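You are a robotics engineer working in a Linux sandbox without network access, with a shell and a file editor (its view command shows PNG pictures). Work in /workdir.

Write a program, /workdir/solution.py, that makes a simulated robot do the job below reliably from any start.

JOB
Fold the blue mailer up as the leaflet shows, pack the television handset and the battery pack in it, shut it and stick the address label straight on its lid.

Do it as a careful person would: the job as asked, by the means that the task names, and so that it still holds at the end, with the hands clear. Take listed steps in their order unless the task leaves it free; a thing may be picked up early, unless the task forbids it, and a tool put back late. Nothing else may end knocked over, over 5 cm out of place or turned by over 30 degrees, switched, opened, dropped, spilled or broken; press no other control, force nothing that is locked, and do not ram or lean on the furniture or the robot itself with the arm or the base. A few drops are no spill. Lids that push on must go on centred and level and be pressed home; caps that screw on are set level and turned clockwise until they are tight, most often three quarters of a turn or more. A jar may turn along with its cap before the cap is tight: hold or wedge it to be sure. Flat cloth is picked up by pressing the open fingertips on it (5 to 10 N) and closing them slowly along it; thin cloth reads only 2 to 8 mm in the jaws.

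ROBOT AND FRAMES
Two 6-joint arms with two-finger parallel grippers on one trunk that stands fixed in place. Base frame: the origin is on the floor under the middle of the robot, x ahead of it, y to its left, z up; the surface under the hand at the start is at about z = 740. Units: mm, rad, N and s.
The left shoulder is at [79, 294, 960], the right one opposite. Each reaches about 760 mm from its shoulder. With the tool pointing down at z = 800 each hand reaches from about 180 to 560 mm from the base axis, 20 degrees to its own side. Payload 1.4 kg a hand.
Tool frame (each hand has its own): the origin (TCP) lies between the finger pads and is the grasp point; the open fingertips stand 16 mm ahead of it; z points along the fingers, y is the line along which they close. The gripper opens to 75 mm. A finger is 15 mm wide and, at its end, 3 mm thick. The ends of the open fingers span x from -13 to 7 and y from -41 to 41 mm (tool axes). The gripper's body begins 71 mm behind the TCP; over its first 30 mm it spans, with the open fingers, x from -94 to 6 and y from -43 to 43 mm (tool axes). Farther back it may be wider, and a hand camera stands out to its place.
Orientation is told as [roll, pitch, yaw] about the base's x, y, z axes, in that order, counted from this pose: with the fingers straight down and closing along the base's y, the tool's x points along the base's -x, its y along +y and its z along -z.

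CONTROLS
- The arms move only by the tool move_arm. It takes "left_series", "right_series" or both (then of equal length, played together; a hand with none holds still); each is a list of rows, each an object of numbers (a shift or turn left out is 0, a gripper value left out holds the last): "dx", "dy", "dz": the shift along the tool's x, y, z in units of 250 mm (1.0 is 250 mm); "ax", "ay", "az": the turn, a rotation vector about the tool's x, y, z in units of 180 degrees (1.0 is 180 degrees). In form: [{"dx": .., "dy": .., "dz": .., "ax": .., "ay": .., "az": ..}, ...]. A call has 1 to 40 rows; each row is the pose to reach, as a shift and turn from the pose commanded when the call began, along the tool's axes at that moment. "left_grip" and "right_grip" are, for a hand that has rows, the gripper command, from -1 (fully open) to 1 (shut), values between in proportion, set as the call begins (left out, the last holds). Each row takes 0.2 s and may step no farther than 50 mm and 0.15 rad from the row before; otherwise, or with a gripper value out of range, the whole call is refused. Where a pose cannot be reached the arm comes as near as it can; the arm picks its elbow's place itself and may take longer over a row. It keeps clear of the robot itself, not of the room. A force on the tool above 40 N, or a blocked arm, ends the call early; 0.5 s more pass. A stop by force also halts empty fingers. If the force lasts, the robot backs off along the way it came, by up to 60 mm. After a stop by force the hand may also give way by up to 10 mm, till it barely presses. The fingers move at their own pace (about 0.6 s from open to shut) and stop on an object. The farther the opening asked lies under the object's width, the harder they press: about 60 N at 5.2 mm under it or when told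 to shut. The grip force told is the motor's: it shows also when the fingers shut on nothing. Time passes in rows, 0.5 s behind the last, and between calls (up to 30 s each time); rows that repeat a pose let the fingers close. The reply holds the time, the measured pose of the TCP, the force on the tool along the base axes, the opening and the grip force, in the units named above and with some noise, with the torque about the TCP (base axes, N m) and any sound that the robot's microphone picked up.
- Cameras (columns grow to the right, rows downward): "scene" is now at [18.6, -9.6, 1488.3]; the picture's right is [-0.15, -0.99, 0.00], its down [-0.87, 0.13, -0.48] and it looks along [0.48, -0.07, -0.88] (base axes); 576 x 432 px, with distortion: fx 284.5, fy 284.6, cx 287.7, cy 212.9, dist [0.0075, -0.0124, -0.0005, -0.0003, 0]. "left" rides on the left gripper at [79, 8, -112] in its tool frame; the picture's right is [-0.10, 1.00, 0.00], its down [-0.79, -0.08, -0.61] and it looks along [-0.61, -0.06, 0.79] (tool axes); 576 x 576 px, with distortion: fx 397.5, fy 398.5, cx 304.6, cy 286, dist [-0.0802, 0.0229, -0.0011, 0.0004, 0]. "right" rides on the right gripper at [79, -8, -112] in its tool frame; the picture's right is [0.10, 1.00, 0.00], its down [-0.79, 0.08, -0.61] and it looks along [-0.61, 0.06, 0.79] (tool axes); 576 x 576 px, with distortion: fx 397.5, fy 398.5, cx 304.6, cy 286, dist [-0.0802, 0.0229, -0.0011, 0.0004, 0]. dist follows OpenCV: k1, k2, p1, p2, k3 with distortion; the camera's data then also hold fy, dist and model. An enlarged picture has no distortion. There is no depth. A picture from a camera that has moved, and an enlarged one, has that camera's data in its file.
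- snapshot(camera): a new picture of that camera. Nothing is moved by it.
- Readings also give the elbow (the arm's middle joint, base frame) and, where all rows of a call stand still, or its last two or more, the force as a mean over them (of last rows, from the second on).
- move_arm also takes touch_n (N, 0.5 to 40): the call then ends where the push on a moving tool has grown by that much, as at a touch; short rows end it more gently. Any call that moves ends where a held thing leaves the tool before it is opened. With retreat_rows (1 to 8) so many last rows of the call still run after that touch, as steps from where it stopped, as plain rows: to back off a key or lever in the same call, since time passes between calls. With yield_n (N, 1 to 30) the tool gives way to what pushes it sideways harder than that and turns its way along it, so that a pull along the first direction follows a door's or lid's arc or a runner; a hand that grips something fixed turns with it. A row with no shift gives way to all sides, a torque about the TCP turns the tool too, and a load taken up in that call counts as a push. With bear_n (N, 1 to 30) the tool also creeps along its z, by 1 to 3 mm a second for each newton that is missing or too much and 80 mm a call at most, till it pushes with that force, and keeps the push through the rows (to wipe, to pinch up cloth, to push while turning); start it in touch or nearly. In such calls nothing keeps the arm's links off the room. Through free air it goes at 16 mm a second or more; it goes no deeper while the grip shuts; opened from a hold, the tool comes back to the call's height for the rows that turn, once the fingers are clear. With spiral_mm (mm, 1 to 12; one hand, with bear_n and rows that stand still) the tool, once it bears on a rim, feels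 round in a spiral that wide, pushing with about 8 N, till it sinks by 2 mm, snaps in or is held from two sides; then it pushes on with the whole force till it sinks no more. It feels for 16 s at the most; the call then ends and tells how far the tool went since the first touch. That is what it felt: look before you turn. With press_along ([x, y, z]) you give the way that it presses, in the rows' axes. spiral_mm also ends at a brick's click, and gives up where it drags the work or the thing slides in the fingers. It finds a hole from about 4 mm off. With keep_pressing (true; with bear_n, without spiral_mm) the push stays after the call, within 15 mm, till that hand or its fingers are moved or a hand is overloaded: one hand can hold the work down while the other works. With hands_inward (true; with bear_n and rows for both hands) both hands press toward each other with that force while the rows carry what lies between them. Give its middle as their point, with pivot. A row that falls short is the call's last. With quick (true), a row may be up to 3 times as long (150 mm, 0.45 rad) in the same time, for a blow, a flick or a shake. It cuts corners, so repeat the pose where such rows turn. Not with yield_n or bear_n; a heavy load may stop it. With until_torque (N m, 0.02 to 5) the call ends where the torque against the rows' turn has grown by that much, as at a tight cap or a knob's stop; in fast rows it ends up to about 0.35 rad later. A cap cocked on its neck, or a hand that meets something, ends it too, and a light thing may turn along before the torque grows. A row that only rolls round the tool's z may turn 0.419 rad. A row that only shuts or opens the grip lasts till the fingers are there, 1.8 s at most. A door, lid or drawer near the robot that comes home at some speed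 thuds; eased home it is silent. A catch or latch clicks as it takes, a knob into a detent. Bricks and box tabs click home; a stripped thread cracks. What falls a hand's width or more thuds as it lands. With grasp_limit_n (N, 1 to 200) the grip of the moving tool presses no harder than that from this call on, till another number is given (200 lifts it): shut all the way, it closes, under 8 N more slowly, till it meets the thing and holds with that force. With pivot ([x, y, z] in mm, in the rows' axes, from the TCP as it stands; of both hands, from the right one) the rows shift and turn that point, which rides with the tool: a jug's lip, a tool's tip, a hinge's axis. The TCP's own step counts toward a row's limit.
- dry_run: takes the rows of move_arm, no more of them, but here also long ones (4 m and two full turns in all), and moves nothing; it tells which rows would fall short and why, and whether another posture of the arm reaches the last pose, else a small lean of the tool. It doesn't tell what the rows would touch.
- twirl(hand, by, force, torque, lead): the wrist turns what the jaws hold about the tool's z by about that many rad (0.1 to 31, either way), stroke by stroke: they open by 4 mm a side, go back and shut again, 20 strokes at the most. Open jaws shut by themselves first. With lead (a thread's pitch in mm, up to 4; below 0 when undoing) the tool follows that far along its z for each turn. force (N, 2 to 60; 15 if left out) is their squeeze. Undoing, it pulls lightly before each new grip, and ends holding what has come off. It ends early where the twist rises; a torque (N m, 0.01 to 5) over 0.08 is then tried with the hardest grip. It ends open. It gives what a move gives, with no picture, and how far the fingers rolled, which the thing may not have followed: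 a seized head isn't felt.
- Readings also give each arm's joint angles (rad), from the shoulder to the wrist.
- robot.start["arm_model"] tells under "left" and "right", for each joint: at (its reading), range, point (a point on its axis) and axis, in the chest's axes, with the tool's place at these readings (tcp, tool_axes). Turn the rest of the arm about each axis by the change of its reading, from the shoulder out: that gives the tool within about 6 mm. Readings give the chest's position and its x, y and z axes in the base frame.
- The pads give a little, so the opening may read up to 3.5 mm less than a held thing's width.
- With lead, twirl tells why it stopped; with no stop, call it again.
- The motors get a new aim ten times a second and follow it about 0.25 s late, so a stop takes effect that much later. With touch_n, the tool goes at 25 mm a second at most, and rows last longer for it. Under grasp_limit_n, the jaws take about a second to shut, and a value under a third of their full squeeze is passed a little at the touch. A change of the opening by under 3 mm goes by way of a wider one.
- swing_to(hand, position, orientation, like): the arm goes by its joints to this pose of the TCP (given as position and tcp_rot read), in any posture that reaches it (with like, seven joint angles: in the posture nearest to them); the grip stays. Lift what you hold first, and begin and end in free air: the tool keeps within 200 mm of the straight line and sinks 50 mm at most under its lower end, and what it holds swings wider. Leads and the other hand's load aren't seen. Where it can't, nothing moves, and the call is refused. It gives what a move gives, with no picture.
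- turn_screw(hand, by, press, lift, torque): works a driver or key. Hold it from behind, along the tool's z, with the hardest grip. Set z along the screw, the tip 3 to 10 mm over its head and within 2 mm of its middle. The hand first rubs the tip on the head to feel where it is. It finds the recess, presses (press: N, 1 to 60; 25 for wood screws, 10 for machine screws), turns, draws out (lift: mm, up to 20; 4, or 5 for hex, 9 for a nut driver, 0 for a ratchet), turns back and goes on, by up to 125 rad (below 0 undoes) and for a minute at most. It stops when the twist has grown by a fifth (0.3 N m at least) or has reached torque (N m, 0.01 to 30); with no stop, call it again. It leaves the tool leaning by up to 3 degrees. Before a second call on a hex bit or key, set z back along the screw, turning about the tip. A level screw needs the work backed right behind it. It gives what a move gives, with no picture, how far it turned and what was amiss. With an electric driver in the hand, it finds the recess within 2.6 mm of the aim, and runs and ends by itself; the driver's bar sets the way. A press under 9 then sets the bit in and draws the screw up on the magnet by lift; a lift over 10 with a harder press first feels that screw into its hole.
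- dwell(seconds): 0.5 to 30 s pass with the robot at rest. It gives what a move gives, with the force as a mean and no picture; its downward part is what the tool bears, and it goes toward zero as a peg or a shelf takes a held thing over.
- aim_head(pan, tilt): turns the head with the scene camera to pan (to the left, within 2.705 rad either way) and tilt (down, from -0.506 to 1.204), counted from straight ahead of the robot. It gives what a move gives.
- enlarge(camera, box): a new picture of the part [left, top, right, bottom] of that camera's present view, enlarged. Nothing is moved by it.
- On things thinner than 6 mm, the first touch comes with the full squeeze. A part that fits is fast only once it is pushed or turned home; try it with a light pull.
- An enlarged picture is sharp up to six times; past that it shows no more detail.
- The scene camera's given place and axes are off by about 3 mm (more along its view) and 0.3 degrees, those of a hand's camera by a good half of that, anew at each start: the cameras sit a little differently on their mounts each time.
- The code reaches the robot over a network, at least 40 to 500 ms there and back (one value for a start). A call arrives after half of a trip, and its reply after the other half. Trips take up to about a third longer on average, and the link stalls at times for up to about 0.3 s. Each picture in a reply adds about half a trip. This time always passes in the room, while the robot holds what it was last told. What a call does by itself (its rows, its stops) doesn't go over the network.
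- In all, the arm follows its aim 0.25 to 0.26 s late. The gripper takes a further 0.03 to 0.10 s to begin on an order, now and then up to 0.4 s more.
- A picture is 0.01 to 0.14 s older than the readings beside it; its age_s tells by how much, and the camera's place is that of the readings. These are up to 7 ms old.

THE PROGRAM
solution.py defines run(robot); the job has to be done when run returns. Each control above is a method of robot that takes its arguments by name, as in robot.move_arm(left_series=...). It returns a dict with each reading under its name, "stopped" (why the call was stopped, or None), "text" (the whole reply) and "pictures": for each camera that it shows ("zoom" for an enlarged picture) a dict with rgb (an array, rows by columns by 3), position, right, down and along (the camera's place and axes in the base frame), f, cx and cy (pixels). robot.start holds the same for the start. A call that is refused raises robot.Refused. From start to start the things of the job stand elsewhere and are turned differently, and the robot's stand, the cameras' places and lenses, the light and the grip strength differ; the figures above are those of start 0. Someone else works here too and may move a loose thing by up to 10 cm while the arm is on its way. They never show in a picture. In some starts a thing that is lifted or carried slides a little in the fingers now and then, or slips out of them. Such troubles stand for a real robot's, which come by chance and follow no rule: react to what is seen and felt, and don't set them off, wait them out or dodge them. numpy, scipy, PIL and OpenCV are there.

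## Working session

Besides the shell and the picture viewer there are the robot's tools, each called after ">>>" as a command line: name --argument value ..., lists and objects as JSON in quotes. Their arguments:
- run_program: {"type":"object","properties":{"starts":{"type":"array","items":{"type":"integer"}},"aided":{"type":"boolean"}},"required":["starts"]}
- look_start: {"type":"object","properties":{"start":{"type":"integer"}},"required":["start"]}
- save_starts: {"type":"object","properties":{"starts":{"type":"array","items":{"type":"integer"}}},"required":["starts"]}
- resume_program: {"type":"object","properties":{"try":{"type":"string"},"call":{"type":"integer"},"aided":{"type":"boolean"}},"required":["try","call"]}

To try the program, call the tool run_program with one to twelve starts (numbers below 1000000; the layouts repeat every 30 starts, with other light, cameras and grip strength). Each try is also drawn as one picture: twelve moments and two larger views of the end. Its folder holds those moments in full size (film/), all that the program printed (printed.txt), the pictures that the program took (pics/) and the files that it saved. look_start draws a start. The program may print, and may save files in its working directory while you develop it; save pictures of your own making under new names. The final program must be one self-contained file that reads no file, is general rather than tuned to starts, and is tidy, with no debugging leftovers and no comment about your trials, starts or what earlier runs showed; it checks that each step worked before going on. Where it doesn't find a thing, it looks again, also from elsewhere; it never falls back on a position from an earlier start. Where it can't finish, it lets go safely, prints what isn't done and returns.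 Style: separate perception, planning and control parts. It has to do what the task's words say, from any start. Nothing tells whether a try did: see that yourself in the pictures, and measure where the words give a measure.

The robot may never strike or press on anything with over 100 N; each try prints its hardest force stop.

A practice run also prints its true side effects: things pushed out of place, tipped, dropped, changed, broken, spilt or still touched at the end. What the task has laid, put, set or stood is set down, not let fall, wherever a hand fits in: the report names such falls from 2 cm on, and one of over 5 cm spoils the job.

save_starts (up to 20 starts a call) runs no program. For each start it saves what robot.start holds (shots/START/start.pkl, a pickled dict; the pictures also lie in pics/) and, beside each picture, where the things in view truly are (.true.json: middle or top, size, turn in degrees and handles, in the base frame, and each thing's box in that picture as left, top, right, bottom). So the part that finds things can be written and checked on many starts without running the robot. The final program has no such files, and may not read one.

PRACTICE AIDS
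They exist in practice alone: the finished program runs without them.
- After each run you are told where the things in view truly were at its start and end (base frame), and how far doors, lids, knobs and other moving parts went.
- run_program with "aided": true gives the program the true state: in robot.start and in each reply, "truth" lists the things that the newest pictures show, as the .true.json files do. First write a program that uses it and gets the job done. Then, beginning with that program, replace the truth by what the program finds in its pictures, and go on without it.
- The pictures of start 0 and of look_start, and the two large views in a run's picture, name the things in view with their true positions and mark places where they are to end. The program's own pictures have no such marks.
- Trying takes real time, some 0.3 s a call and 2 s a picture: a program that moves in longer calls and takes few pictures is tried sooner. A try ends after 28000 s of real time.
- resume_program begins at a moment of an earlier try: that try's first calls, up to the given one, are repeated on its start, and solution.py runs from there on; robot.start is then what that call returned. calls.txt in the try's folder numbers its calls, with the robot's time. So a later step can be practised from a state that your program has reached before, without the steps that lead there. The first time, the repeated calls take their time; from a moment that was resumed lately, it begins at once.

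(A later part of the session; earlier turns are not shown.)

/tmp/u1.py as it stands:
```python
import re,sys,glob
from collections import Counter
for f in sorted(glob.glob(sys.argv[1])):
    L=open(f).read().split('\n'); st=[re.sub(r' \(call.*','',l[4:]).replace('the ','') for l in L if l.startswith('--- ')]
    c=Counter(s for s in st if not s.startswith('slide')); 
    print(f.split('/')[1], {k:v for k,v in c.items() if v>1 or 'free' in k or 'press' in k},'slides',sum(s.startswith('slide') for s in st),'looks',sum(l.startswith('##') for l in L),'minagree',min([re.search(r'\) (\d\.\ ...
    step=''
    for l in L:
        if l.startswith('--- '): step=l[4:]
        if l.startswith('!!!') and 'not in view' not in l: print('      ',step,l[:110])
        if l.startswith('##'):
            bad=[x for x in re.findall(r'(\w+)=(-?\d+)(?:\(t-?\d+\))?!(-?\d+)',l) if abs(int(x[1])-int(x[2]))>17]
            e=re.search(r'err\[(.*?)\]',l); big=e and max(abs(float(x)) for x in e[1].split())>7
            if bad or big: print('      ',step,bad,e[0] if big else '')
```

>>> run_program --starts '[50,51,53,54,58,80,81,83]' --aided true

```text
start 50: the program ran to its end; ended at 1443 s after 624 calls; force stops 0; side effects: none; picture: runs/092_start50/film.png
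truly, at the start (base frame, mm): blue mailer middle [437.0, -30.0, 741.0], turned -105.0 degrees; television handset middle [396.0, 326.0, 749.0], turned -25.0 degrees; blue mailer inside top [441.0, -31.0, 743.0], turned -105.0 degrees; battery pack middle [580.0, 382.0, 748.0], turned 166.0 degrees; address label middle [470.0, -360.0, 815.0], turned -111.0 degrees; label feeder middle [508.0, -375.0, 777.0], turned -111.0 degrees; blue mailer left front ear middle [388.0, 106.0, 741.0], turned to -0.0 degrees (shut 90.0, open 0.0); blue mailer front wall middle [356.0, -9.0, 741.0], turned to 0.0 degrees (shut 90.0, open 0.0); blue mailer left wall top middle [480.0, 127.0, 741.0], turned to 0.0 degrees (shut 90.0, open 0.0); blue mailer right inner wall middle [386.0, -220.0, 741.0], turned to 0.0 degrees (shut 90.0, open 0.0); blue mailer left outer wall middle [471.0, 94.0, 741.0], turned to -0.0 degrees (shut 90.0, open 0.0); blue mailer left inner wall middle [488.0, 159.0, 741.0], turned to 0.0 degrees (shut 90.0, open 0.0); blue mailer right wall top middle [395.0, -188.0, 741.0], turned to 0.0 degrees (shut 90.0, open 0.0); blue mailer left back ear middle [548.0, 63.0, 741.0], turned to 0.0 degrees (shut 90.0, open 0.0); blue mailer right outer wall middle [404.0, -155.0, 741.0], turned to -0.0 degrees (shut 90.0, open 0.0); blue mailer right back ear middle [487.0, -167.0, 741.0], turned to 0.0 degrees (shut 90.0, open 0.0)
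truly, at the end (base frame, mm): blue mailer middle [404.0, 8.0, 741.0], turned -93.0 degrees; address label middle [407.0, -15.0, 802.0], turned -92.0 degrees; blue mailer left wall top middle [408.0, 103.0, 803.0], turned to 83.4 degrees (shut 90.0, open 0.0); label feeder middle [507.0, -375.0, 777.0], turned -111.0 degrees; blue mailer right wall top middle [400.0, -87.0, 803.0], turned to 83.3 degrees (shut 90.0, open 0.0); blue mailer left front ear middle [375.0, 104.0, 773.0], turned to 89.4 degrees (shut 90.0, open 0.0); blue mailer right front ear middle [366.0, -86.0, 773.0], turned to 89.4 degrees (shut 90.0, open 0.0); blue mailer left outer wall middle [408.0, 106.0, 772.0], turned to 89.6 degrees (shut 90.0, open 0.0); blue mailer left inner wall middle [408.0, 99.0, 773.0], turned to 95.8 degrees (shut 90.0, open 0.0); blue mailer left lid wing middle [409.0, 95.0, 778.0], turned to 90.0 degrees (shut 90.0, open 0.0); blue mailer right outer wall middle [400.0, -91.0, 772.0], turned to 89.6 degrees (shut 90.0, open 0.0); blue mailer right inner wall middle [400.0, -83.0, 773.0], turned to 96.0 degrees (shut 90.0, open 0.0); blue mailer right lid wing middle [401.0, -78.0, 778.0], turned to 93.3 degrees (shut 90.0, open 0.0); blue mailer front wall middle [347.0, 10.0, 772.0], turned to 83.6 degrees (shut 90.0, open 0.0); blue mailer tuck flap middle [353.0, 10.0, 771.0], turned to 88.2 degrees (shut 90.0, open 0.0); blue mailer lid middle [404.0, 8.0, 800.0], turned to 91.3 degrees (shut 90.0, open 0.0)
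truly, parts that move: blue mailer left front ear turns from 90 (shut) to 0 (open) degrees: -0 at the start, -12.2 to 149.3 on the way, 89.4 at the end; blue mailer front wall turns from 90 (shut) to 0 (open) degrees: 0 at the start, 0 to 140.8 on the way, 83.6 at the end; blue mailer left wall top turns from 90 (shut) to 0 (open) degrees: 0 at the start, 0 to 89.2 on the way, 83.4 at the end; blue mailer right inner wall turns from 90 (shut) to 0 (open) degrees: 0 at the start, 0 to 112 on the way, 96 at the end; blue mailer left outer wall turns from 90 (shut) to 0 (open) degrees: -0 at the start, -0.1 to 91.4 on the way, 89.6 at the end; blue mailer left inner wall turns from 90 (shut) to 0 (open) degrees: 0 at the start, -0.1 to 110.9 on the way, 95.8 at the end; blue mailer right wall top turns from 90 (shut) to 0 (open) degrees: 0 at the start, 0 to 92.6 on the way, 83.3 at the end; blue mailer left back ear turns from 90 (shut) to 0 (open) degrees: 0 at the start, -10.6 to 148.7 on the way, 89.5 at the end
ck flat 66
ck 87 87
ck 99 99
ck 115 115
ck 144 144
ck 160 160
ck 177 177
ck 208 208
ck 227 227
ck 251 251
ck 262 262
ck 286 286
ck 303 303
ck 350 350
ck 384 384
ck 401 401
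ck 429 429
ck 446 446
ck 465 465
ck 484 484
ck 500 500
ck 513 513
ck 539 539
ck 552 552
ck 571 571
ck 586 586
ck 593 593
ck 614 614
ck 623 623
Done; the label is 0 degrees off straight.

start 51: the program ran to its end; ended at 32 s after 25 calls; force stops 0; side effects: none; picture: runs/092_start51/film.png
truly, at the start (base frame, mm): blue mailer middle [463.0, -33.0, 741.0], turned -103.0 degrees; television handset middle [629.0, 204.0, 749.0], turned 165.0 degrees; blue mailer inside top [467.0, -34.0, 743.0], turned -103.0 degrees; address label middle [488.0, -388.0, 815.0], turned -54.0 degrees; blue mailer right front ear middle [355.0, -130.0, 741.0], turned to -0.0 degrees (shut 90.0, open 0.0); blue mailer right outer wall middle [433.0, -159.0, 741.0], turned to -0.0 degrees (shut 90.0, open 0.0); blue mailer right wall top middle [425.0, -192.0, 741.0], turned to 0.0 degrees (shut 90.0, open 0.0); blue mailer front wall middle [381.0, -14.0, 741.0], turned to 0.0 degrees (shut 90.0, open 0.0); blue mailer right inner wall middle [418.0, -224.0, 741.0], turned to 0.0 degrees (shut 90.0, open 0.0); blue mailer left front ear middle [409.0, 102.0, 741.0], turned to -0.0 degrees (shut 90.0, open 0.0); blue mailer right back ear middle [516.0, -168.0, 741.0], turned to 0.0 degrees (shut 90.0, open 0.0); blue mailer left outer wall middle [492.0, 93.0, 741.0], turned to -0.0 degrees (shut 90.0, open 0.0); blue mailer left wall top middle [500.0, 125.0, 741.0], turned to 0.0 degrees (shut 90.0, open 0.0); blue mailer left inner wall middle [508.0, 158.0, 741.0], turned to 0.0 degrees (shut 90.0, open 0.0); blue mailer back wall middle [545.0, -52.0, 741.0], turned to -0.0 degrees (shut 90.0, open 0.0); label feeder middle [521.0, -365.0, 777.0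], turned -54.0 degrees
truly, at the end (base frame, mm): blue mailer middle [463.0, -33.0, 741.0], turned -103.0 degrees; television handset middle [687.0, 132.0, 749.0], turned 165.0 degrees; blue mailer inside top [467.0, -34.0, 743.0], turned -103.0 degrees; battery pack middle [552.0, 300.0, 748.0], turned -48.0 degrees; address label middle [488.0, -388.0, 815.0], turned -54.0 degrees; blue mailer left lid wing middle [651.0, 35.0, 741.0], turned to 0.0 degrees (shut 90.0, open 0.0); blue mailer left back ear middle [571.0, 63.0, 741.0], turned to 0.0 degrees (shut 90.0, open 0.0); blue mailer left inner wall middle [508.0, 158.0, 741.0], turned to 0.0 degrees (shut 90.0, open 0.0); blue mailer left wall top middle [500.0, 125.0, 741.0], turned to 0.0 degrees (shut 90.0, open 0.0); blue mailer left outer wall middle [492.0, 93.0, 741.0], turned to -0.0 degrees (shut 90.0, open 0.0); blue mailer lid middle [626.0, -71.0, 741.0], turned to -0.0 degrees (shut 90.0, open 0.0); blue mailer back wall middle [545.0, -52.0, 741.0], turned to -0.0 degrees (shut 90.0, open 0.0); leaflet middle [884.0, 8.0, 873.0], turned -86.0 degrees; blue mailer tuck flap middle [703.0, -89.0, 741.0], turned to -0.0 degrees (shut 90.0, open 0.0); blue mailer left front ear middle [409.0, 102.0, 741.0], turned to -0.0 degrees (shut 90.0, open 0.0); blue mailer right inner wall middle [418.0, -224.0, 741.0], turned to 0.0 degrees (shut 90.0, open 0.0)
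truly, parts that move: blue mailer right front ear turns from 90 (shut) to 0 (open) degrees: -0 at the start, -0 to -0 on the way, -0 at the end; blue mailer right outer wall turns from 90 (shut) to 0 (open) degrees: -0 at the start, -0 to -0 on the way, -0 at the end; blue mailer right wall top turns from 90 (shut) to 0 (open) degrees: 0 at the start, 0 to 0 on the way, 0 at the end; blue mailer front wall turns from 90 (shut) to 0 (open) degrees: 0 at the start, 0 to 0 on the way, 0 at the end; blue mailer right inner wall turns from 90 (shut) to 0 (open) degrees: 0 at the start, 0 to 0 on the way, 0 at the end; blue mailer left front ear turns from 90 (shut) to 0 (open) degrees: -0 at the start, -0 to -0 on the way, -0 at the end; blue mailer right back ear turns from 90 (shut) to 0 (open) degrees: 0 at the start, 0 to 0 on the way, 0 at the end; blue mailer left outer wall turns from 90 (shut) to 0 (open) degrees: -0 at the start, -0 to -0 on the way, -0 at the end
EXC error("OpenCV(4.12.0) /io/opencv/modules/imgproc/src/templmatch.cpp:1168: error: (-215:Assertion failed) (depth == CV_8U || depth == CV_32F) && type =

start 53: the program ran to its end; ended at 1380 s after 602 calls; force stops 0; side effects: none; picture: runs/092_start53/film.png
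truly, at the start (base frame, mm): blue mailer middle [364.0, -86.0, 741.0], turned -68.0 degrees; television handset middle [599.0, 244.0, 749.0], turned 88.0 degrees; blue mailer inside top [368.0, -84.0, 743.0], turned -68.0 degrees; battery pack middle [640.0, 378.0, 748.0], turned 116.0 degrees; address label middle [446.0, -454.0, 815.0], turned -63.0 degrees; blue mailer front wall middle [286.0, -117.0, 741.0], turned to 0.0 degrees (shut 90.0, open 0.0); blue mailer right front ear middle [331.0, -227.0, 741.0], turned to -0.0 degrees (shut 90.0, open 0.0); blue mailer right outer wall middle [412.0, -206.0, 741.0], turned to -0.0 degrees (shut 90.0, open 0.0); blue mailer right wall top middle [425.0, -237.0, 741.0], turned to 0.0 degrees (shut 90.0, open 0.0); blue mailer left front ear middle [243.0, -7.0, 741.0], turned to -0.0 degrees (shut 90.0, open 0.0); blue mailer back wall middle [443.0, -54.0, 741.0], turned to -0.0 degrees (shut 90.0, open 0.0); blue mailer right inner wall middle [437.0, -268.0, 741.0], turned to 0.0 degrees (shut 90.0, open 0.0); blue mailer left outer wall middle [316.0, 34.0, 741.0], turned to -0.0 degrees (shut 90.0, open 0.0); blue mailer right back ear middle [485.0, -165.0, 741.0], turned to 0.0 degrees (shut 90.0, open 0.0); blue mailer left wall top middle [303.0, 65.0, 741.0], turned to 0.0 degrees (shut 90.0, open 0.0); blue mailer left back ear middle [397.0, 55.0, 741.0], turned to 0.0 degrees (shut 90.0, open 0.0)
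truly, at the end (base frame, mm): blue mailer middle [391.0, -28.0, 741.0], turned -62.0 degrees; address label middle [402.0, -50.0, 802.0], turned -62.0 degrees; blue mailer right front ear middle [406.0, -128.0, 773.0], turned to 89.4 degrees (shut 90.0, open 0.0); label feeder middle [482.0, -436.0, 777.0], turned -63.0 degrees; blue mailer right wall top middle [435.0, -112.0, 803.0], turned to 82.0 degrees (shut 90.0, open 0.0); blue mailer left wall top middle [347.0, 57.0, 803.0], turned to 83.7 degrees (shut 90.0, open 0.0); blue mailer right outer wall middle [437.0, -115.0, 772.0], turned to 89.6 degrees (shut 90.0, open 0.0); blue mailer right lid wing middle [432.0, -104.0, 778.0], turned to 92.5 degrees (shut 90.0, open 0.0); blue mailer right inner wall middle [434.0, -109.0, 773.0], turned to 97.2 degrees (shut 90.0, open 0.0); blue mailer left outer wall middle [346.0, 60.0, 772.0], turned to 89.6 degrees (shut 90.0, open 0.0); blue mailer front wall middle [341.0, -54.0, 772.0], turned to 83.5 degrees (shut 90.0, open 0.0); blue mailer left inner wall middle [349.0, 53.0, 773.0], turned to 95.6 degrees (shut 90.0, open 0.0); blue mailer tuck flap middle [346.0, -52.0, 771.0], turned to 88.1 degrees (shut 90.0, open 0.0); blue mailer left lid wing middle [353.0, 49.0, 778.0], turned to 93.0 degrees (shut 90.0, open 0.0); blue mailer left front ear middle [318.0, 41.0, 773.0], turned to 89.4 degrees (shut 90.0, open 0.0); blue mailer lid middle [392.0, -28.0, 800.0], turned to 91.3 degrees (shut 90.0, open 0.0)
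truly, parts that move: blue mailer front wall turns from 90 (shut) to 0 (open) degrees: 0 at the start, 0 to 138.1 on the way, 83.5 at the end; blue mailer right front ear turns from 90 (shut) to 0 (open) degrees: -0 at the start, -6.6 to 149.4 on the way, 89.4 at the end; blue mailer right outer wall turns from 90 (shut) to 0 (open) degrees: -0 at the start, -0.1 to 90.9 on the way, 89.6 at the end; blue mailer right wall top turns from 90 (shut) to 0 (open) degrees: 0 at the start, 0 to 89.5 on the way, 82 at the end; blue mailer left front ear turns from 90 (shut) to 0 (open) degrees: -0 at the start, -6.6 to 149.5 on the way, 89.4 at the end; blue mailer back wall turns from 90 (shut) to 0 (open) degrees: -0 at the start, -0 to 144.6 on the way, 91.2 at the end; blue mailer right inner wall turns from 90 (shut) to 0 (open) degrees: 0 at the start, 0 to 111.2 on the way, 97.2 at the end; blue mailer left outer wall turns from 90 (shut) to 0 (open) degrees: -0 at the start, -0.1 to 91.9 on the way, 89.6 at the end
ck flat 73
ck 85 85
ck 97 97
ck 113 113
ck 142 142
ck 166 166
ck 183 183
ck 202 202
ck 226 226
ck 237 237
ck 261 261
ck 278 278
ck 324 324
ck 335 335
ck 352 352
ck 377 377
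ck 394 394
ck 410 410
ck 429 429
ck 448 448
ck 464 464
ck 477 477
ck 503 503
ck 516 516
ck 535 535
ck 550 550
ck 559 559
ck 592 592
ck 601 601
Done; the label is 0 degrees off straight.

start 54: the program ran to its end; ended at 1430 s after 580 calls; force stops 0; side effects: none; picture: runs/092_start54/film.png
truly, at the start (base frame, mm): blue mailer middle [487.0, -156.0, 741.0], turned -48.0 degrees; television handset middle [438.0, 250.0, 749.0], turned -89.0 degrees; blue mailer inside top [490.0, -154.0, 743.0], turned -48.0 degrees; battery pack middle [574.0, 205.0, 748.0], turned -83.0 degrees; address label middle [424.0, -371.0, 815.0], turned -115.0 degrees; blue mailer left front ear middle [346.0, -125.0, 741.0], turned to -0.0 degrees (shut 90.0, open 0.0); blue mailer front wall middle [425.0, -213.0, 741.0], turned to 0.0 degrees (shut 90.0, open 0.0); blue mailer left inner wall middle [355.0, -11.0, 741.0], turned to 0.0 degrees (shut 90.0, open 0.0); blue mailer left wall top middle [377.0, -36.0, 741.0], turned to 0.0 degrees (shut 90.0, open 0.0); blue mailer left outer wall middle [400.0, -61.0, 741.0], turned to -0.0 degrees (shut 90.0, open 0.0); blue mailer left back ear middle [469.0, -13.0, 741.0], turned to 0.0 degrees (shut 90.0, open 0.0); label feeder middle [461.0, -388.0, 777.0], turned -115.0 degrees; blue mailer right front ear middle [505.0, -300.0, 741.0], turned to -0.0 degrees (shut 90.0, open 0.0); blue mailer left lid wing middle [537.0, 37.0, 741.0], turned to 0.0 degrees (shut 90.0, open 0.0); blue mailer back wall middle [550.0, -100.0, 741.0], turned to -0.0 degrees (shut 90.0, open 0.0); blue mailer right outer wall middle [574.0, -252.0, 741.0], turned to -0.0 degrees (shut 90.0, open 0.0)
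truly, at the end (base frame, mm): blue mailer middle [390.0, 1.0, 741.0], turned -93.0 degrees; address label middle [389.0, -19.0, 802.0], turned -93.0 degrees; label feeder middle [461.0, -388.0, 777.0], turned -115.0 degrees; blue mailer left wall top middle [394.0, 96.0, 803.0], turned to 85.4 degrees (shut 90.0, open 0.0); blue mailer right wall top middle [386.0, -95.0, 803.0], turned to 85.3 degrees (shut 90.0, open 0.0); blue mailer left front ear middle [361.0, 97.0, 773.0], turned to 89.4 degrees (shut 90.0, open 0.0); blue mailer right front ear middle [352.0, -93.0, 773.0], turned to 89.4 degrees (shut 90.0, open 0.0); blue mailer left outer wall middle [395.0, 99.0, 772.0], turned to 89.6 degrees (shut 90.0, open 0.0); blue mailer left inner wall middle [394.0, 92.0, 773.0], turned to 93.9 degrees (shut 90.0, open 0.0); blue mailer right outer wall middle [385.0, -98.0, 772.0], turned to 89.6 degrees (shut 90.0, open 0.0); blue mailer left lid wing middle [395.0, 86.0, 778.0], turned to 92.9 degrees (shut 90.0, open 0.0); blue mailer right inner wall middle [386.0, -91.0, 773.0], turned to 94.0 degrees (shut 90.0, open 0.0); blue mailer right lid wing middle [387.0, -85.0, 778.0], turned to 94.2 degrees (shut 90.0, open 0.0); blue mailer front wall middle [333.0, 3.0, 772.0], turned to 83.7 degrees (shut 90.0, open 0.0); blue mailer lid middle [390.0, 1.0, 800.0], turned to 91.3 degrees (shut 90.0, open 0.0); blue mailer tuck flap middle [339.0, 3.0, 771.0], turned to 88.2 degrees (shut 90.0, open 0.0)
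truly, parts that move: blue mailer left front ear turns from 90 (shut) to 0 (open) degrees: -0 at the start, -9.3 to 149.7 on the way, 89.4 at the end; blue mailer front wall turns from 90 (shut) to 0 (open) degrees: 0 at the start, 0 to 139.4 on the way, 83.7 at the end; blue mailer left inner wall turns from 90 (shut) to 0 (open) degrees: 0 at the start, 0 to 110.5 on the way, 93.9 at the end; blue mailer left wall top turns from 90 (shut) to 0 (open) degrees: 0 at the start, 0 to 90.1 on the way, 85.4 at the end; blue mailer left outer wall turns from 90 (shut) to 0 (open) degrees: -0 at the start, -0.1 to 91.4 on the way, 89.6 at the end; blue mailer left back ear turns from 90 (shut) to 0 (open) degrees: 0 at the start, -9.8 to 149.5 on the way, 89.5 at the end; blue mailer right front ear turns from 90 (shut) to 0 (open) degrees: -0 at the start, -9.3 to 149.8 on the way, 89.4 at the end; blue mailer left lid wing turns from 90 (shut) to 0 (open) degrees: 0 at the start, 0 to 163.2 on the way, 92.9 at the end
ck flat 87
ck 99 99
ck 115 115
ck 152 152
ck 168 168
ck 201 201
ck 214 214
ck 233 233
ck 257 257
ck 268 268
ck 292 292
ck 309 309
ck 343 343
ck 360 360
ck 385 385
ck 402 402
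ck 421 421
ck 440 440
ck 456 456
ck 469 469
ck 495 495
ck 508 508
ck 527 527
ck 542 542
ck 549 549
ck 570 570
ck 579 579
Done; the label is 0 degrees off straight.

start 58: the program ran to its end; ended at 1591 s after 668 calls; force stops 0; side effects: none; picture: runs/092_start58/film.png
truly, at the start (base frame, mm): blue mailer middle [532.0, 46.0, 741.0], turned 147.0 degrees; television handset middle [343.0, 332.0, 749.0], turned 105.0 degrees; blue mailer inside top [530.0, 43.0, 743.0], turned 147.0 degrees; battery pack middle [498.0, 260.0, 748.0], turned -114.0 degrees; address label middle [497.0, -348.0, 815.0], turned -76.0 degrees; blue mailer right lid wing middle [349.0, -36.0, 741.0], turned to 0.0 degrees (shut 90.0, open 0.0); blue mailer right inner wall middle [367.0, 152.0, 741.0], turned to 0.0 degrees (shut 90.0, open 0.0); blue mailer tuck flap middle [399.0, -162.0, 741.0], turned to -0.0 degrees (shut 90.0, open 0.0); blue mailer right wall top middle [395.0, 134.0, 741.0], turned to 0.0 degrees (shut 90.0, open 0.0); blue mailer lid middle [442.0, -95.0, 741.0], turned to -0.0 degrees (shut 90.0, open 0.0); blue mailer right outer wall middle [423.0, 116.0, 741.0], turned to -0.0 degrees (shut 90.0, open 0.0); blue mailer right front ear middle [477.0, 180.0, 741.0], turned to -0.0 degrees (shut 90.0, open 0.0); blue mailer right back ear middle [387.0, 40.0, 741.0], turned to 0.0 degrees (shut 90.0, open 0.0); blue mailer back wall middle [486.0, -25.0, 741.0], turned to -0.0 degrees (shut 90.0, open 0.0); blue mailer left lid wing middle [534.0, -154.0, 741.0], turned to 0.0 degrees (shut 90.0, open 0.0); blue mailer front wall middle [578.0, 117.0, 741.0], turned to 0.0 degrees (shut 90.0, open 0.0)
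truly, at the end (base frame, mm): blue mailer middle [388.0, 15.0, 741.0], turned -91.0 degrees; address label middle [388.0, -8.0, 802.0], turned -91.0 degrees; blue mailer left wall top middle [389.0, 110.0, 803.0], turned to 85.1 degrees (shut 90.0, open 0.0); blue mailer right wall top middle [387.0, -81.0, 803.0], turned to 87.1 degrees (shut 90.0, open 0.0); blue mailer left front ear middle [356.0, 110.0, 773.0], turned to 89.4 degrees (shut 90.0, open 0.0); blue mailer right front ear middle [354.0, -80.0, 773.0], turned to 89.4 degrees (shut 90.0, open 0.0); blue mailer left outer wall middle [389.0, 113.0, 772.0], turned to 89.6 degrees (shut 90.0, open 0.0); blue mailer left inner wall middle [389.0, 106.0, 773.0], turned to 94.2 degrees (shut 90.0, open 0.0); blue mailer right outer wall middle [387.0, -84.0, 772.0], turned to 89.5 degrees (shut 90.0, open 0.0); blue mailer left lid wing middle [390.0, 101.0, 778.0], turned to 92.3 degrees (shut 90.0, open 0.0); blue mailer right inner wall middle [387.0, -77.0, 773.0], turned to 92.2 degrees (shut 90.0, open 0.0); label feeder middle [536.0, -338.0, 777.0], turned -76.0 degrees; blue mailer right lid wing middle [388.0, -71.0, 778.0], turned to 93.7 degrees (shut 90.0, open 0.0); blue mailer front wall middle [331.0, 15.0, 772.0], turned to 83.7 degrees (shut 90.0, open 0.0); blue mailer tuck flap middle [337.0, 15.0, 771.0], turned to 88.1 degrees (shut 90.0, open 0.0); blue mailer lid middle [388.0, 15.0, 800.0], turned to 91.3 degrees (shut 90.0, open 0.0)
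truly, parts that move: blue mailer right lid wing turns from 90 (shut) to 0 (open) degrees: 0 at the start, 0 to 169.8 on the way, 93.7 at the end; blue mailer right inner wall turns from 90 (shut) to 0 (open) degrees: 0 at the start, 0 to 113.5 on the way, 92.2 at the end; blue mailer tuck flap turns from 90 (shut) to 0 (open) degrees: -0 at the start, -0 to 111.3 on the way, 88.1 at the end; blue mailer right wall top turns from 90 (shut) to 0 (open) degrees: 0 at the start, 0 to 87.9 on the way, 87.1 at the end; blue mailer lid turns from 90 (shut) to 0 (open) degrees: -0 at the start, -61.4 to 91.3 on the way, 91.3 at the end; blue mailer right outer wall turns from 90 (shut) to 0 (open) degrees: -0 at the start, -0.1 to 91.6 on the way, 89.5 at the end; blue mailer right front ear turns from 90 (shut) to 0 (open) degrees: -0 at the start, -7.4 to 149.8 on the way, 89.4 at the end; blue mailer right back ear turns from 90 (shut) to 0 (open) degrees: 0 at the start, -27.9 to 149.4 on the way, 89.5 at the end
ck flat 119
ck 140 140
ck 156 156
ck 193 193
ck 217 217
ck 234 234
ck 247 247
ck 266 266
ck 290 290
ck 301 301
ck 325 325
ck 342 342
ck 388 388
ck 431 431
ck 448 448
ck 473 473
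ck 490 490
ck 509 509
ck 528 528
ck 544 544
ck 557 557
ck 583 583
ck 596 596
ck 615 615
ck 630 630
ck 637 637
ck 658 658
ck 667 667
Done; the label is 0 degrees off straight.

start 80: the program ran to its end; ended at 1391 s after 575 calls; force stops 0; side effects: none; picture: runs/092_start80/film.png
truly, at the start (base frame, mm): blue mailer middle [437.0, -30.0, 741.0], turned -105.0 degrees; television handset middle [396.0, 326.0, 749.0], turned -25.0 degrees; blue mailer inside top [441.0, -31.0, 743.0], turned -105.0 degrees; battery pack middle [580.0, 382.0, 748.0], turned 166.0 degrees; address label middle [470.0, -360.0, 815.0], turned -111.0 degrees; blue mailer right front ear middle [326.0, -123.0, 741.0], turned to -0.0 degrees (shut 90.0, open 0.0); blue mailer right outer wall middle [404.0, -155.0, 741.0], turned to -0.0 degrees (shut 90.0, open 0.0); blue mailer left front ear middle [388.0, 106.0, 741.0], turned to -0.0 degrees (shut 90.0, open 0.0); blue mailer front wall middle [356.0, -9.0, 741.0], turned to 0.0 degrees (shut 90.0, open 0.0); blue mailer right wall top middle [395.0, -188.0, 741.0], turned to 0.0 degrees (shut 90.0, open 0.0); blue mailer left inner wall middle [488.0, 159.0, 741.0], turned to 0.0 degrees (shut 90.0, open 0.0); blue mailer left wall top middle [480.0, 127.0, 741.0], turned to 0.0 degrees (shut 90.0, open 0.0); blue mailer right inner wall middle [386.0, -220.0, 741.0], turned to 0.0 degrees (shut 90.0, open 0.0); blue mailer left outer wall middle [471.0, 94.0, 741.0], turned to -0.0 degrees (shut 90.0, open 0.0); blue mailer right back ear middle [487.0, -167.0, 741.0], turned to 0.0 degrees (shut 90.0, open 0.0); blue mailer back wall middle [519.0, -52.0, 741.0], turned to -0.0 degrees (shut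 90.0, open 0.0)
truly, at the end (base frame, mm): blue mailer middle [403.0, 8.0, 741.0], turned -91.0 degrees; address label middle [404.0, -13.0, 802.0], turned -91.0 degrees; blue mailer left wall top middle [405.0, 104.0, 803.0], turned to 81.7 degrees (shut 90.0, open 0.0); label feeder middle [508.0, -375.0, 777.0], turned -111.0 degrees; blue mailer left front ear middle [371.0, 104.0, 773.0], turned to 89.4 degrees (shut 90.0, open 0.0); blue mailer right wall top middle [400.0, -87.0, 803.0], turned to 84.6 degrees (shut 90.0, open 0.0); blue mailer right front ear middle [367.0, -86.0, 773.0], turned to 89.4 degrees (shut 90.0, open 0.0); blue mailer left outer wall middle [405.0, 107.0, 772.0], turned to 89.6 degrees (shut 90.0, open 0.0); blue mailer left inner wall middle [405.0, 100.0, 774.0], turned to 97.5 degrees (shut 90.0, open 0.0); blue mailer left lid wing middle [406.0, 95.0, 778.0], turned to 91.6 degrees (shut 90.0, open 0.0); blue mailer right outer wall middle [400.0, -90.0, 772.0], turned to 89.6 degrees (shut 90.0, open 0.0); blue mailer right inner wall middle [400.0, -83.0, 773.0], turned to 94.7 degrees (shut 90.0, open 0.0); blue mailer right lid wing middle [401.0, -77.0, 778.0], turned to 94.0 degrees (shut 90.0, open 0.0); blue mailer front wall middle [345.0, 10.0, 772.0], turned to 83.4 degrees (shut 90.0, open 0.0); blue mailer lid middle [403.0, 8.0, 800.0], turned to 91.3 degrees (shut 90.0, open 0.0); blue mailer tuck flap middle [351.0, 10.0, 771.0], turned to 88.1 degrees (shut 90.0, open 0.0)
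truly, parts that move: blue mailer right front ear turns from 90 (shut) to 0 (open) degrees: -0 at the start, -8.5 to 150.3 on the way, 89.4 at the end; blue mailer right outer wall turns from 90 (shut) to 0 (open) degrees: -0 at the start, -0.1 to 92 on the way, 89.6 at the end; blue mailer left front ear turns from 90 (shut) to 0 (open) degrees: -0 at the start, -8.5 to 149.4 on the way, 89.4 at the end; blue mailer front wall turns from 90 (shut) to 0 (open) degrees: 0 at the start, 0 to 139 on the way, 83.4 at the end; blue mailer right wall top turns from 90 (shut) to 0 (open) degrees: 0 at the start, 0 to 87.6 on the way, 84.6 at the end; blue mailer left inner wall turns from 90 (shut) to 0 (open) degrees: 0 at the start, -0.1 to 110.2 on the way, 97.5 at the end; blue mailer left wall top turns from 90 (shut) to 0 (open) degrees: 0 at the start, 0 to 88.2 on the way, 81.7 at the end; blue mailer right inner wall turns from 90 (shut) to 0 (open) degrees: 0 at the start, 0 to 104.7 on the way, 94.7 at the end
ck flat 69
ck 89 89
ck 105 105
ck 134 134
ck 150 150
ck 167 167
ck 186 186
ck 210 210
ck 221 221
ck 245 245
ck 262 262
ck 296 296
ck 313 313
ck 341 341
ck 358 358
Trying to pack the battery pack: the battery pack is out of reach.
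ck 372 372
ck 388 388
ck 407 407
ck 426 426
ck 442 442
ck 455 455
ck 481 481
ck 494 494
ck 513 513
ck 528 528
ck 537 537
ck 544 544
ck 565 565
ck 574 574
Done; the label is 0 degrees off straight.

start 81: the program ran to its end; ended at 1244 s after 508 calls; force stops 0; side effects: none; picture: runs/092_start81/film.png
truly, at the start (base frame, mm): blue mailer middle [463.0, -33.0, 741.0], turned -103.0 degrees; television handset middle [629.0, 204.0, 749.0], turned 165.0 degrees; blue mailer inside top [467.0, -34.0, 743.0], turned -103.0 degrees; battery pack middle [552.0, 300.0, 748.0], turned -48.0 degrees; address label middle [488.0, -388.0, 815.0], turned -54.0 degrees; blue mailer right front ear middle [355.0, -130.0, 741.0], turned to -0.0 degrees (shut 90.0, open 0.0); blue mailer left front ear middle [409.0, 102.0, 741.0], turned to -0.0 degrees (shut 90.0, open 0.0); blue mailer right outer wall middle [433.0, -159.0, 741.0], turned to -0.0 degrees (shut 90.0, open 0.0); blue mailer right wall top middle [425.0, -192.0, 741.0], turned to 0.0 degrees (shut 90.0, open 0.0); blue mailer front wall middle [381.0, -14.0, 741.0], turned to 0.0 degrees (shut 90.0, open 0.0); blue mailer right inner wall middle [418.0, -224.0, 741.0], turned to 0.0 degrees (shut 90.0, open 0.0); blue mailer left outer wall middle [492.0, 93.0, 741.0], turned to -0.0 degrees (shut 90.0, open 0.0); blue mailer left wall top middle [500.0, 125.0, 741.0], turned to 0.0 degrees (shut 90.0, open 0.0); blue mailer right back ear middle [516.0, -168.0, 741.0], turned to 0.0 degrees (shut 90.0, open 0.0); blue mailer left inner wall middle [508.0, 158.0, 741.0], turned to 0.0 degrees (shut 90.0, open 0.0); blue mailer back wall middle [545.0, -52.0, 741.0], turned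 to -0.0 degrees (shut 90.0, open 0.0)
truly, at the end (base frame, mm): blue mailer middle [415.0, 80.0, 741.0], turned -89.0 degrees; television handset middle [419.0, 387.0, 749.0], turned -179.0 degrees; blue mailer inside top [419.0, 80.0, 743.0], turned -89.0 degrees; battery pack middle [422.0, 438.0, 748.0], turned 1.0 degrees; address label middle [488.0, -388.0, 815.0], turned -54.0 degrees; blue mailer left front ear middle [378.0, 174.0, 774.0], turned to 88.6 degrees (shut 90.0, open 0.0); blue mailer left inner wall middle [411.0, 276.0, 742.0], turned to -0.1 degrees (shut 90.0, open 0.0); blue mailer left wall top middle [412.0, 242.0, 742.0], turned to 0.5 degrees (shut 90.0, open 0.0); blue mailer left outer wall middle [412.0, 209.0, 742.0], turned to 0.4 degrees (shut 90.0, open 0.0); label feeder middle [521.0, -365.0, 777.0], turned -54.0 degrees; blue mailer left lid wing middle [512.0, 191.0, 841.0], turned to 0.1 degrees (shut 90.0, open 0.0); blue mailer left back ear middle [448.0, 176.0, 774.0], turned to 87.9 degrees (shut 90.0, open 0.0); blue mailer right wall top middle [417.0, -57.0, 793.0], turned to 42.5 degrees (shut 90.0, open 0.0); blue mailer front wall middle [356.0, 78.0, 771.0], turned to 81.8 degrees (shut 90.0, open 0.0); blue mailer right inner wall middle [417.0, -28.0, 805.0], turned to 68.9 degrees (shut 90.0, open 0.0); blue mailer right front ear middle [382.0, -16.0, 774.0], turned to 89.0 degrees (shut 90.0, open 0.0)
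truly, parts that move: blue mailer right front ear turns from 90 (shut) to 0 (open) degrees: -0 at the start, -5.2 to 149.3 on the way, 89 at the end; blue mailer left front ear turns from 90 (shut) to 0 (open) degrees: -0 at the start, -5.2 to 149.5 on the way, 88.6 at the end; blue mailer right outer wall turns from 90 (shut) to 0 (open) degrees: -0 at the start, -0.1 to 92.3 on the way, 51.3 at the end; blue mailer right wall top turns from 90 (shut) to 0 (open) degrees: 0 at the start, 0 to 77.4 on the way, 42.5 at the end; blue mailer front wall turns from 90 (shut) to 0 (open) degrees: 0 at the start, -0.1 to 137.4 on the way, 81.8 at the end; blue mailer right inner wall turns from 90 (shut) to 0 (open) degrees: 0 at the start, 0 to 115.8 on the way, 68.9 at the end; blue mailer left outer wall turns from 90 (shut) to 0 (open) degrees: -0 at the start, -0.1 to 0.6 on the way, 0.4 at the end; blue mailer left wall top turns from 90 (shut) to 0 (open) degrees: 0 at the start, 0 to 0.8 on the way, 0.5 at the end
ck flat 83
ck 104 104
ck 120 120
ck 149 149
ck 165 165
ck 182 182
ck 195 195
ck 214 214
ck 238 238
ck 249 249
ck 273 273
ck 290 290
ck 333 333
ck 376 376
ck 419 419
ck 462 462
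ck 505 505
Giving up, as the attempts to lock the right wall failed. Not done: fold the tray, pack it, shut it, label it.

start 83: the program ran to its end; ended at 1345 s after 583 calls; force stops 0; side effects: none; picture: runs/092_start83/film.png
truly, at the start (base frame, mm): blue mailer middle [364.0, -86.0, 741.0], turned -68.0 degrees; television handset middle [599.0, 244.0, 749.0], turned 88.0 degrees; blue mailer inside top [368.0, -84.0, 743.0], turned -68.0 degrees; battery pack middle [640.0, 378.0, 748.0], turned 116.0 degrees; address label middle [446.0, -454.0, 815.0], turned -63.0 degrees; blue mailer front wall middle [286.0, -117.0, 741.0], turned to 0.0 degrees (shut 90.0, open 0.0); blue mailer right front ear middle [331.0, -227.0, 741.0], turned to -0.0 degrees (shut 90.0, open 0.0); blue mailer left front ear middle [243.0, -7.0, 741.0], turned to -0.0 degrees (shut 90.0, open 0.0); blue mailer right outer wall middle [412.0, -206.0, 741.0], turned to -0.0 degrees (shut 90.0, open 0.0); blue mailer back wall middle [443.0, -54.0, 741.0], turned to -0.0 degrees (shut 90.0, open 0.0); blue mailer left outer wall middle [316.0, 34.0, 741.0], turned to -0.0 degrees (shut 90.0, open 0.0); blue mailer right wall top middle [425.0, -237.0, 741.0], turned to 0.0 degrees (shut 90.0, open 0.0); blue mailer right back ear middle [485.0, -165.0, 741.0], turned to 0.0 degrees (shut 90.0, open 0.0); blue mailer left wall top middle [303.0, 65.0, 741.0], turned to 0.0 degrees (shut 90.0, open 0.0); blue mailer right inner wall middle [437.0, -268.0, 741.0], turned to 0.0 degrees (shut 90.0, open 0.0); blue mailer left back ear middle [397.0, 55.0, 741.0], turned to 0.0 degrees (shut 90.0, open 0.0)
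truly, at the end (base frame, mm): blue mailer middle [393.0, -27.0, 741.0], turned -65.0 degrees; address label middle [403.0, -45.0, 802.0], turned -64.0 degrees; blue mailer right front ear middle [403.0, -127.0, 773.0], turned to 89.4 degrees (shut 90.0, open 0.0); label feeder middle [482.0, -436.0, 777.0], turned -63.0 degrees; blue mailer right wall top middle [434.0, -112.0, 803.0], turned to 84.3 degrees (shut 90.0, open 0.0); blue mailer left wall top middle [352.0, 59.0, 803.0], turned to 84.8 degrees (shut 90.0, open 0.0); blue mailer right outer wall middle [435.0, -115.0, 772.0], turned to 89.6 degrees (shut 90.0, open 0.0); blue mailer right lid wing middle [430.0, -104.0, 778.0], turned to 92.6 degrees (shut 90.0, open 0.0); blue mailer right inner wall middle [432.0, -109.0, 773.0], turned to 95.0 degrees (shut 90.0, open 0.0); blue mailer left outer wall middle [350.0, 62.0, 772.0], turned to 89.6 degrees (shut 90.0, open 0.0); blue mailer front wall middle [341.0, -51.0, 772.0], turned to 83.7 degrees (shut 90.0, open 0.0); blue mailer left inner wall middle [353.0, 56.0, 773.0], turned to 94.5 degrees (shut 90.0, open 0.0); blue mailer left front ear middle [321.0, 45.0, 773.0], turned to 89.4 degrees (shut 90.0, open 0.0); blue mailer left lid wing middle [356.0, 52.0, 778.0], turned to 91.3 degrees (shut 90.0, open 0.0); blue mailer tuck flap middle [346.0, -49.0, 771.0], turned to 88.2 degrees (shut 90.0, open 0.0); blue mailer lid middle [393.0, -26.0, 800.0], turned to 91.3 degrees (shut 90.0, open 0.0)
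truly, parts that move: blue mailer front wall turns from 90 (shut) to 0 (open) degrees: 0 at the start, 0 to 139.9 on the way, 83.7 at the end; blue mailer right front ear turns from 90 (shut) to 0 (open) degrees: -0 at the start, -10.5 to 149.4 on the way, 89.4 at the end; blue mailer left front ear turns from 90 (shut) to 0 (open) degrees: -0 at the start, -10.5 to 149.7 on the way, 89.4 at the end; blue mailer right outer wall turns from 90 (shut) to 0 (open) degrees: -0 at the start, -0.1 to 91.4 on the way, 89.6 at the end; blue mailer back wall turns from 90 (shut) to 0 (open) degrees: -0 at the start, -0 to 144.3 on the way, 91.1 at the end; blue mailer left outer wall turns from 90 (shut) to 0 (open) degrees: -0 at the start, -0.1 to 91.4 on the way, 89.6 at the end; blue mailer right wall top turns from 90 (shut) to 0 (open) degrees: 0 at the start, 0 to 88.5 on the way, 84.3 at the end; blue mailer right back ear turns from 90 (shut) to 0 (open) degrees: 0 at the start, -21.9 to 149.3 on the way, 89.5 at the end
ck flat 75
ck 87 87
ck 99 99
ck 115 115
ck 144 144
ck 168 168
ck 185 185
ck 196 196
ck 220 220
ck 231 231
ck 255 255
ck 272 272
ck 306 306
ck 323 323
ck 358 358
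ck 375 375
ck 391 391
ck 410 410
ck 429 429
ck 445 445
ck 458 458
ck 484 484
ck 497 497
ck 516 516
ck 531 531
ck 540 540
ck 573 573
ck 582 582
Done; the label is 0 degrees off straight.
```

```bash
cd /workdir; tail -32 runs/092_start51/log.txt | cut -c1-220; echo ------; grep -n "^---\|^##\|!!!" runs/092_start81/log.txt | cut -c1-200
```

```text
    ~~~~~~~~~~~^^
  File "solution.py", line 2822, in prepare
    DEV['job']=j; _prepare(j); set_bias(j); checkpoint(j,'flat')
                  ~~~~~~~~^^^
  File "solution.py", line 2623, in prepare
    self.persist(self.clear_table)
    ~~~~~~~~~~~~^^^^^^^^^^^^^^^^^^
  File "solution.py", line 2600, in persist
    return act()
  File "solution.py", line 2617, in clear_table
    self.stow(thing, self.things[thing])
    ~~~~~~~~~^^^^^^^^^^^^^^^^^^^^^^^^^^^
  File "solution.py", line 2172, in stow
    place, _ = self.take(thing, place, offers)
               ~~~~~~~~~^^^^^^^^^^^^^^^^^^^^^^
  File "solution.py", line 2151, in take
    place, grasp = self.approach(thing, place, offers)
                   ~~~~~~~~~~~~~^^^^^^^^^^^^^^^^^^^^^^
  File "solution.py", line 2134, in approach
    seen = find_thing(self.eyes.hand(LEFT), thing, place)
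  File "solution.py", line 2800, in find_thing
    got=_find(picture,thing,near); j=DEV['job']; t=biased(j,thing.name) if thing.name in DEV['truth'] else None
  File "solution.py", line 569, in find_thing
    for guess in _candidates(picture, thing, layer, near):
                 ~~~~~~~~~~~^^^^^^^^^^^^^^^^^^^^^^^^^^^^^
  File "solution.py", line 624, in _candidates
    scores.append(cv2.matchTemplate(layer, template, cv2.TM_CCORR))
                  ~~~~~~~~~~~~~~~~~^^^^^^^^^^^^^^^^^^^^^^^^^^^^^^^
cv2.error: OpenCV(4.12.0) /io/opencv/modules/imgproc/src/templmatch.cpp:1168: error: (-215:Assertion failed) (depth == CV_8U || depth == CV_32F) && type == _templ.type() && _img.dims() <= 2 in function 'matchTemplate'


real time 48
------
28:--- slide the mailer to raise a wing (call 83)
31:## (349,54,-103) 1.00
32:--- raise a wing (call 92)
36:## (349,54,-103) 1.00 Rw=26
38:--- raise the lid (call 104)
42:## (349,54,-103) 1.00 B=44 L=1 Rw=29
44:--- slide the mailer to fold the back wall (call 120)
50:## (421,43,-93) 0.98 B=36 L=6
51:--- fold the back wall (call 132)
54:## (421,43,-93) 0.99 B=80 L=-32 T=-3 Rw=21 Rbe=-7 Lbe=-8
56:--- fold the front wall (call 149)
64:## (423,43,-93) 0.99 B=73 F=83
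66:--- fold the back wall (call 165)
69:## (423,44,-93) 0.99 B=83 L=-35 F=71 T=6 Rw=23 Rbe=-10 Lbe=-12
71:--- fold the front wall (call 182)
76:## (423,44,-93) 0.99 F=83
78:--- slide the mailer to free the left back ear (call 195)
80:## (413,66,-91) 0.99
81:--- free the left back ear (call 203)
85:## (412,66,-91) 1.00 F=77 T=-1 Lbe=48
87:--- fold the left ears (call 214)
88:## (410,67,-91) 0.99 F=84 Lfe=92 Lbe=92
90:--- free the right back ear (call 238)
93:## (410,67,-92) 0.99 Rbe=50
95:--- fold the right ears (call 249)
96:## (408,67,-92) 0.99 T=9 Rw=25 Rfe=91 Rbe=91
98:--- raise the right wall (call 273)
107:## (410,66,-92) 1.00 L=-37 T=4 Ro=50 Ri=69(t41) Rw=29
109:--- lock the right wall (call 290)
148:## (410,66,-91) 1.00 T=-0 Ro=51 Ri=108(t43) Rw=24
150:--- lock the right wall (call 333)
186:## (410,66,-91) 1.00 Ro=51 Ri=110(t43) Rw=19
188:--- lock the right wall (call 376)
224:## (412,66,-91) 1.00 Ro=50 Ri=110(t42)
226:--- lock the right wall (call 419)
265:## (412,66,-91) 1.00 Ro=50 Ri=110(t43)
267:--- lock the right wall (call 462)
307:## (413,66,-91) 1.00 Ro=50 Ri=111(t42)
```

```bash
cd /workdir; python3 /tmp/u1.py 'runs/092_start*/log.txt' | cut -c1-600; grep "real time" runs/092*/log.txt
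```

```text
092_start50 {'raise a wing': 2, 'fold back wall': 2, 'fold front wall': 2, 'free left back ear': 1, 'free right back ear': 1, 'lock right wall': 2} slides 12 looks 40 minagree 0.96
092_start51 {} slides 0 looks 0 minagree 
092_start53 {'raise a wing': 2, 'fold back wall': 2, 'free left back ear': 1, 'free right back ear': 1, 'press right wall home': 1, 'pack battery pack': 2} slides 11 looks 39 minagree 0.98
092_start54 {'fold back wall': 2, 'fold front wall': 2, 'free left back ear': 1, 'free right back ear': 1} slides 12 looks 38 minagree 0.97
092_start58 {'fold back wall': 2, 'fold front wall': 2, 'free left back ear': 1, 'free right back ear': 1, 'lock right wall': 2} slides 12 looks 39 minagree 0.98
092_start80 {'fold back wall': 2, 'free left back ear': 1, 'free right back ear': 1, 'pack battery pack': 3, 'press lid home': 1} slides 10 looks 38 minagree 0.96
       pack the battery pack (call 358) !!! setback the battery pack is out of reach
092_start81 {'fold back wall': 2, 'fold front wall': 2, 'free left back ear': 1, 'free right back ear': 1, 'lock right wall': 5} slides 3 looks 19 minagree 0.98
092_start83 {'raise a wing': 2, 'fold back wall': 2, 'free left back ear': 1, 'free right back ear': 1, 'pack battery pack': 2} slides 10 looks 37 minagree 0.97
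runs/092_start50/log.txt:real time 3202
runs/092_start51/log.txt:real time 48
runs/092_start53/log.txt:real time 2997
runs/092_start54/log.txt:real time 3053
runs/092_start58/log.txt:real time 3547
runs/092_start80/log.txt:real time 3023
runs/092_start81/log.txt:real time 2596
runs/092_start83/log.txt:real time 2842
```

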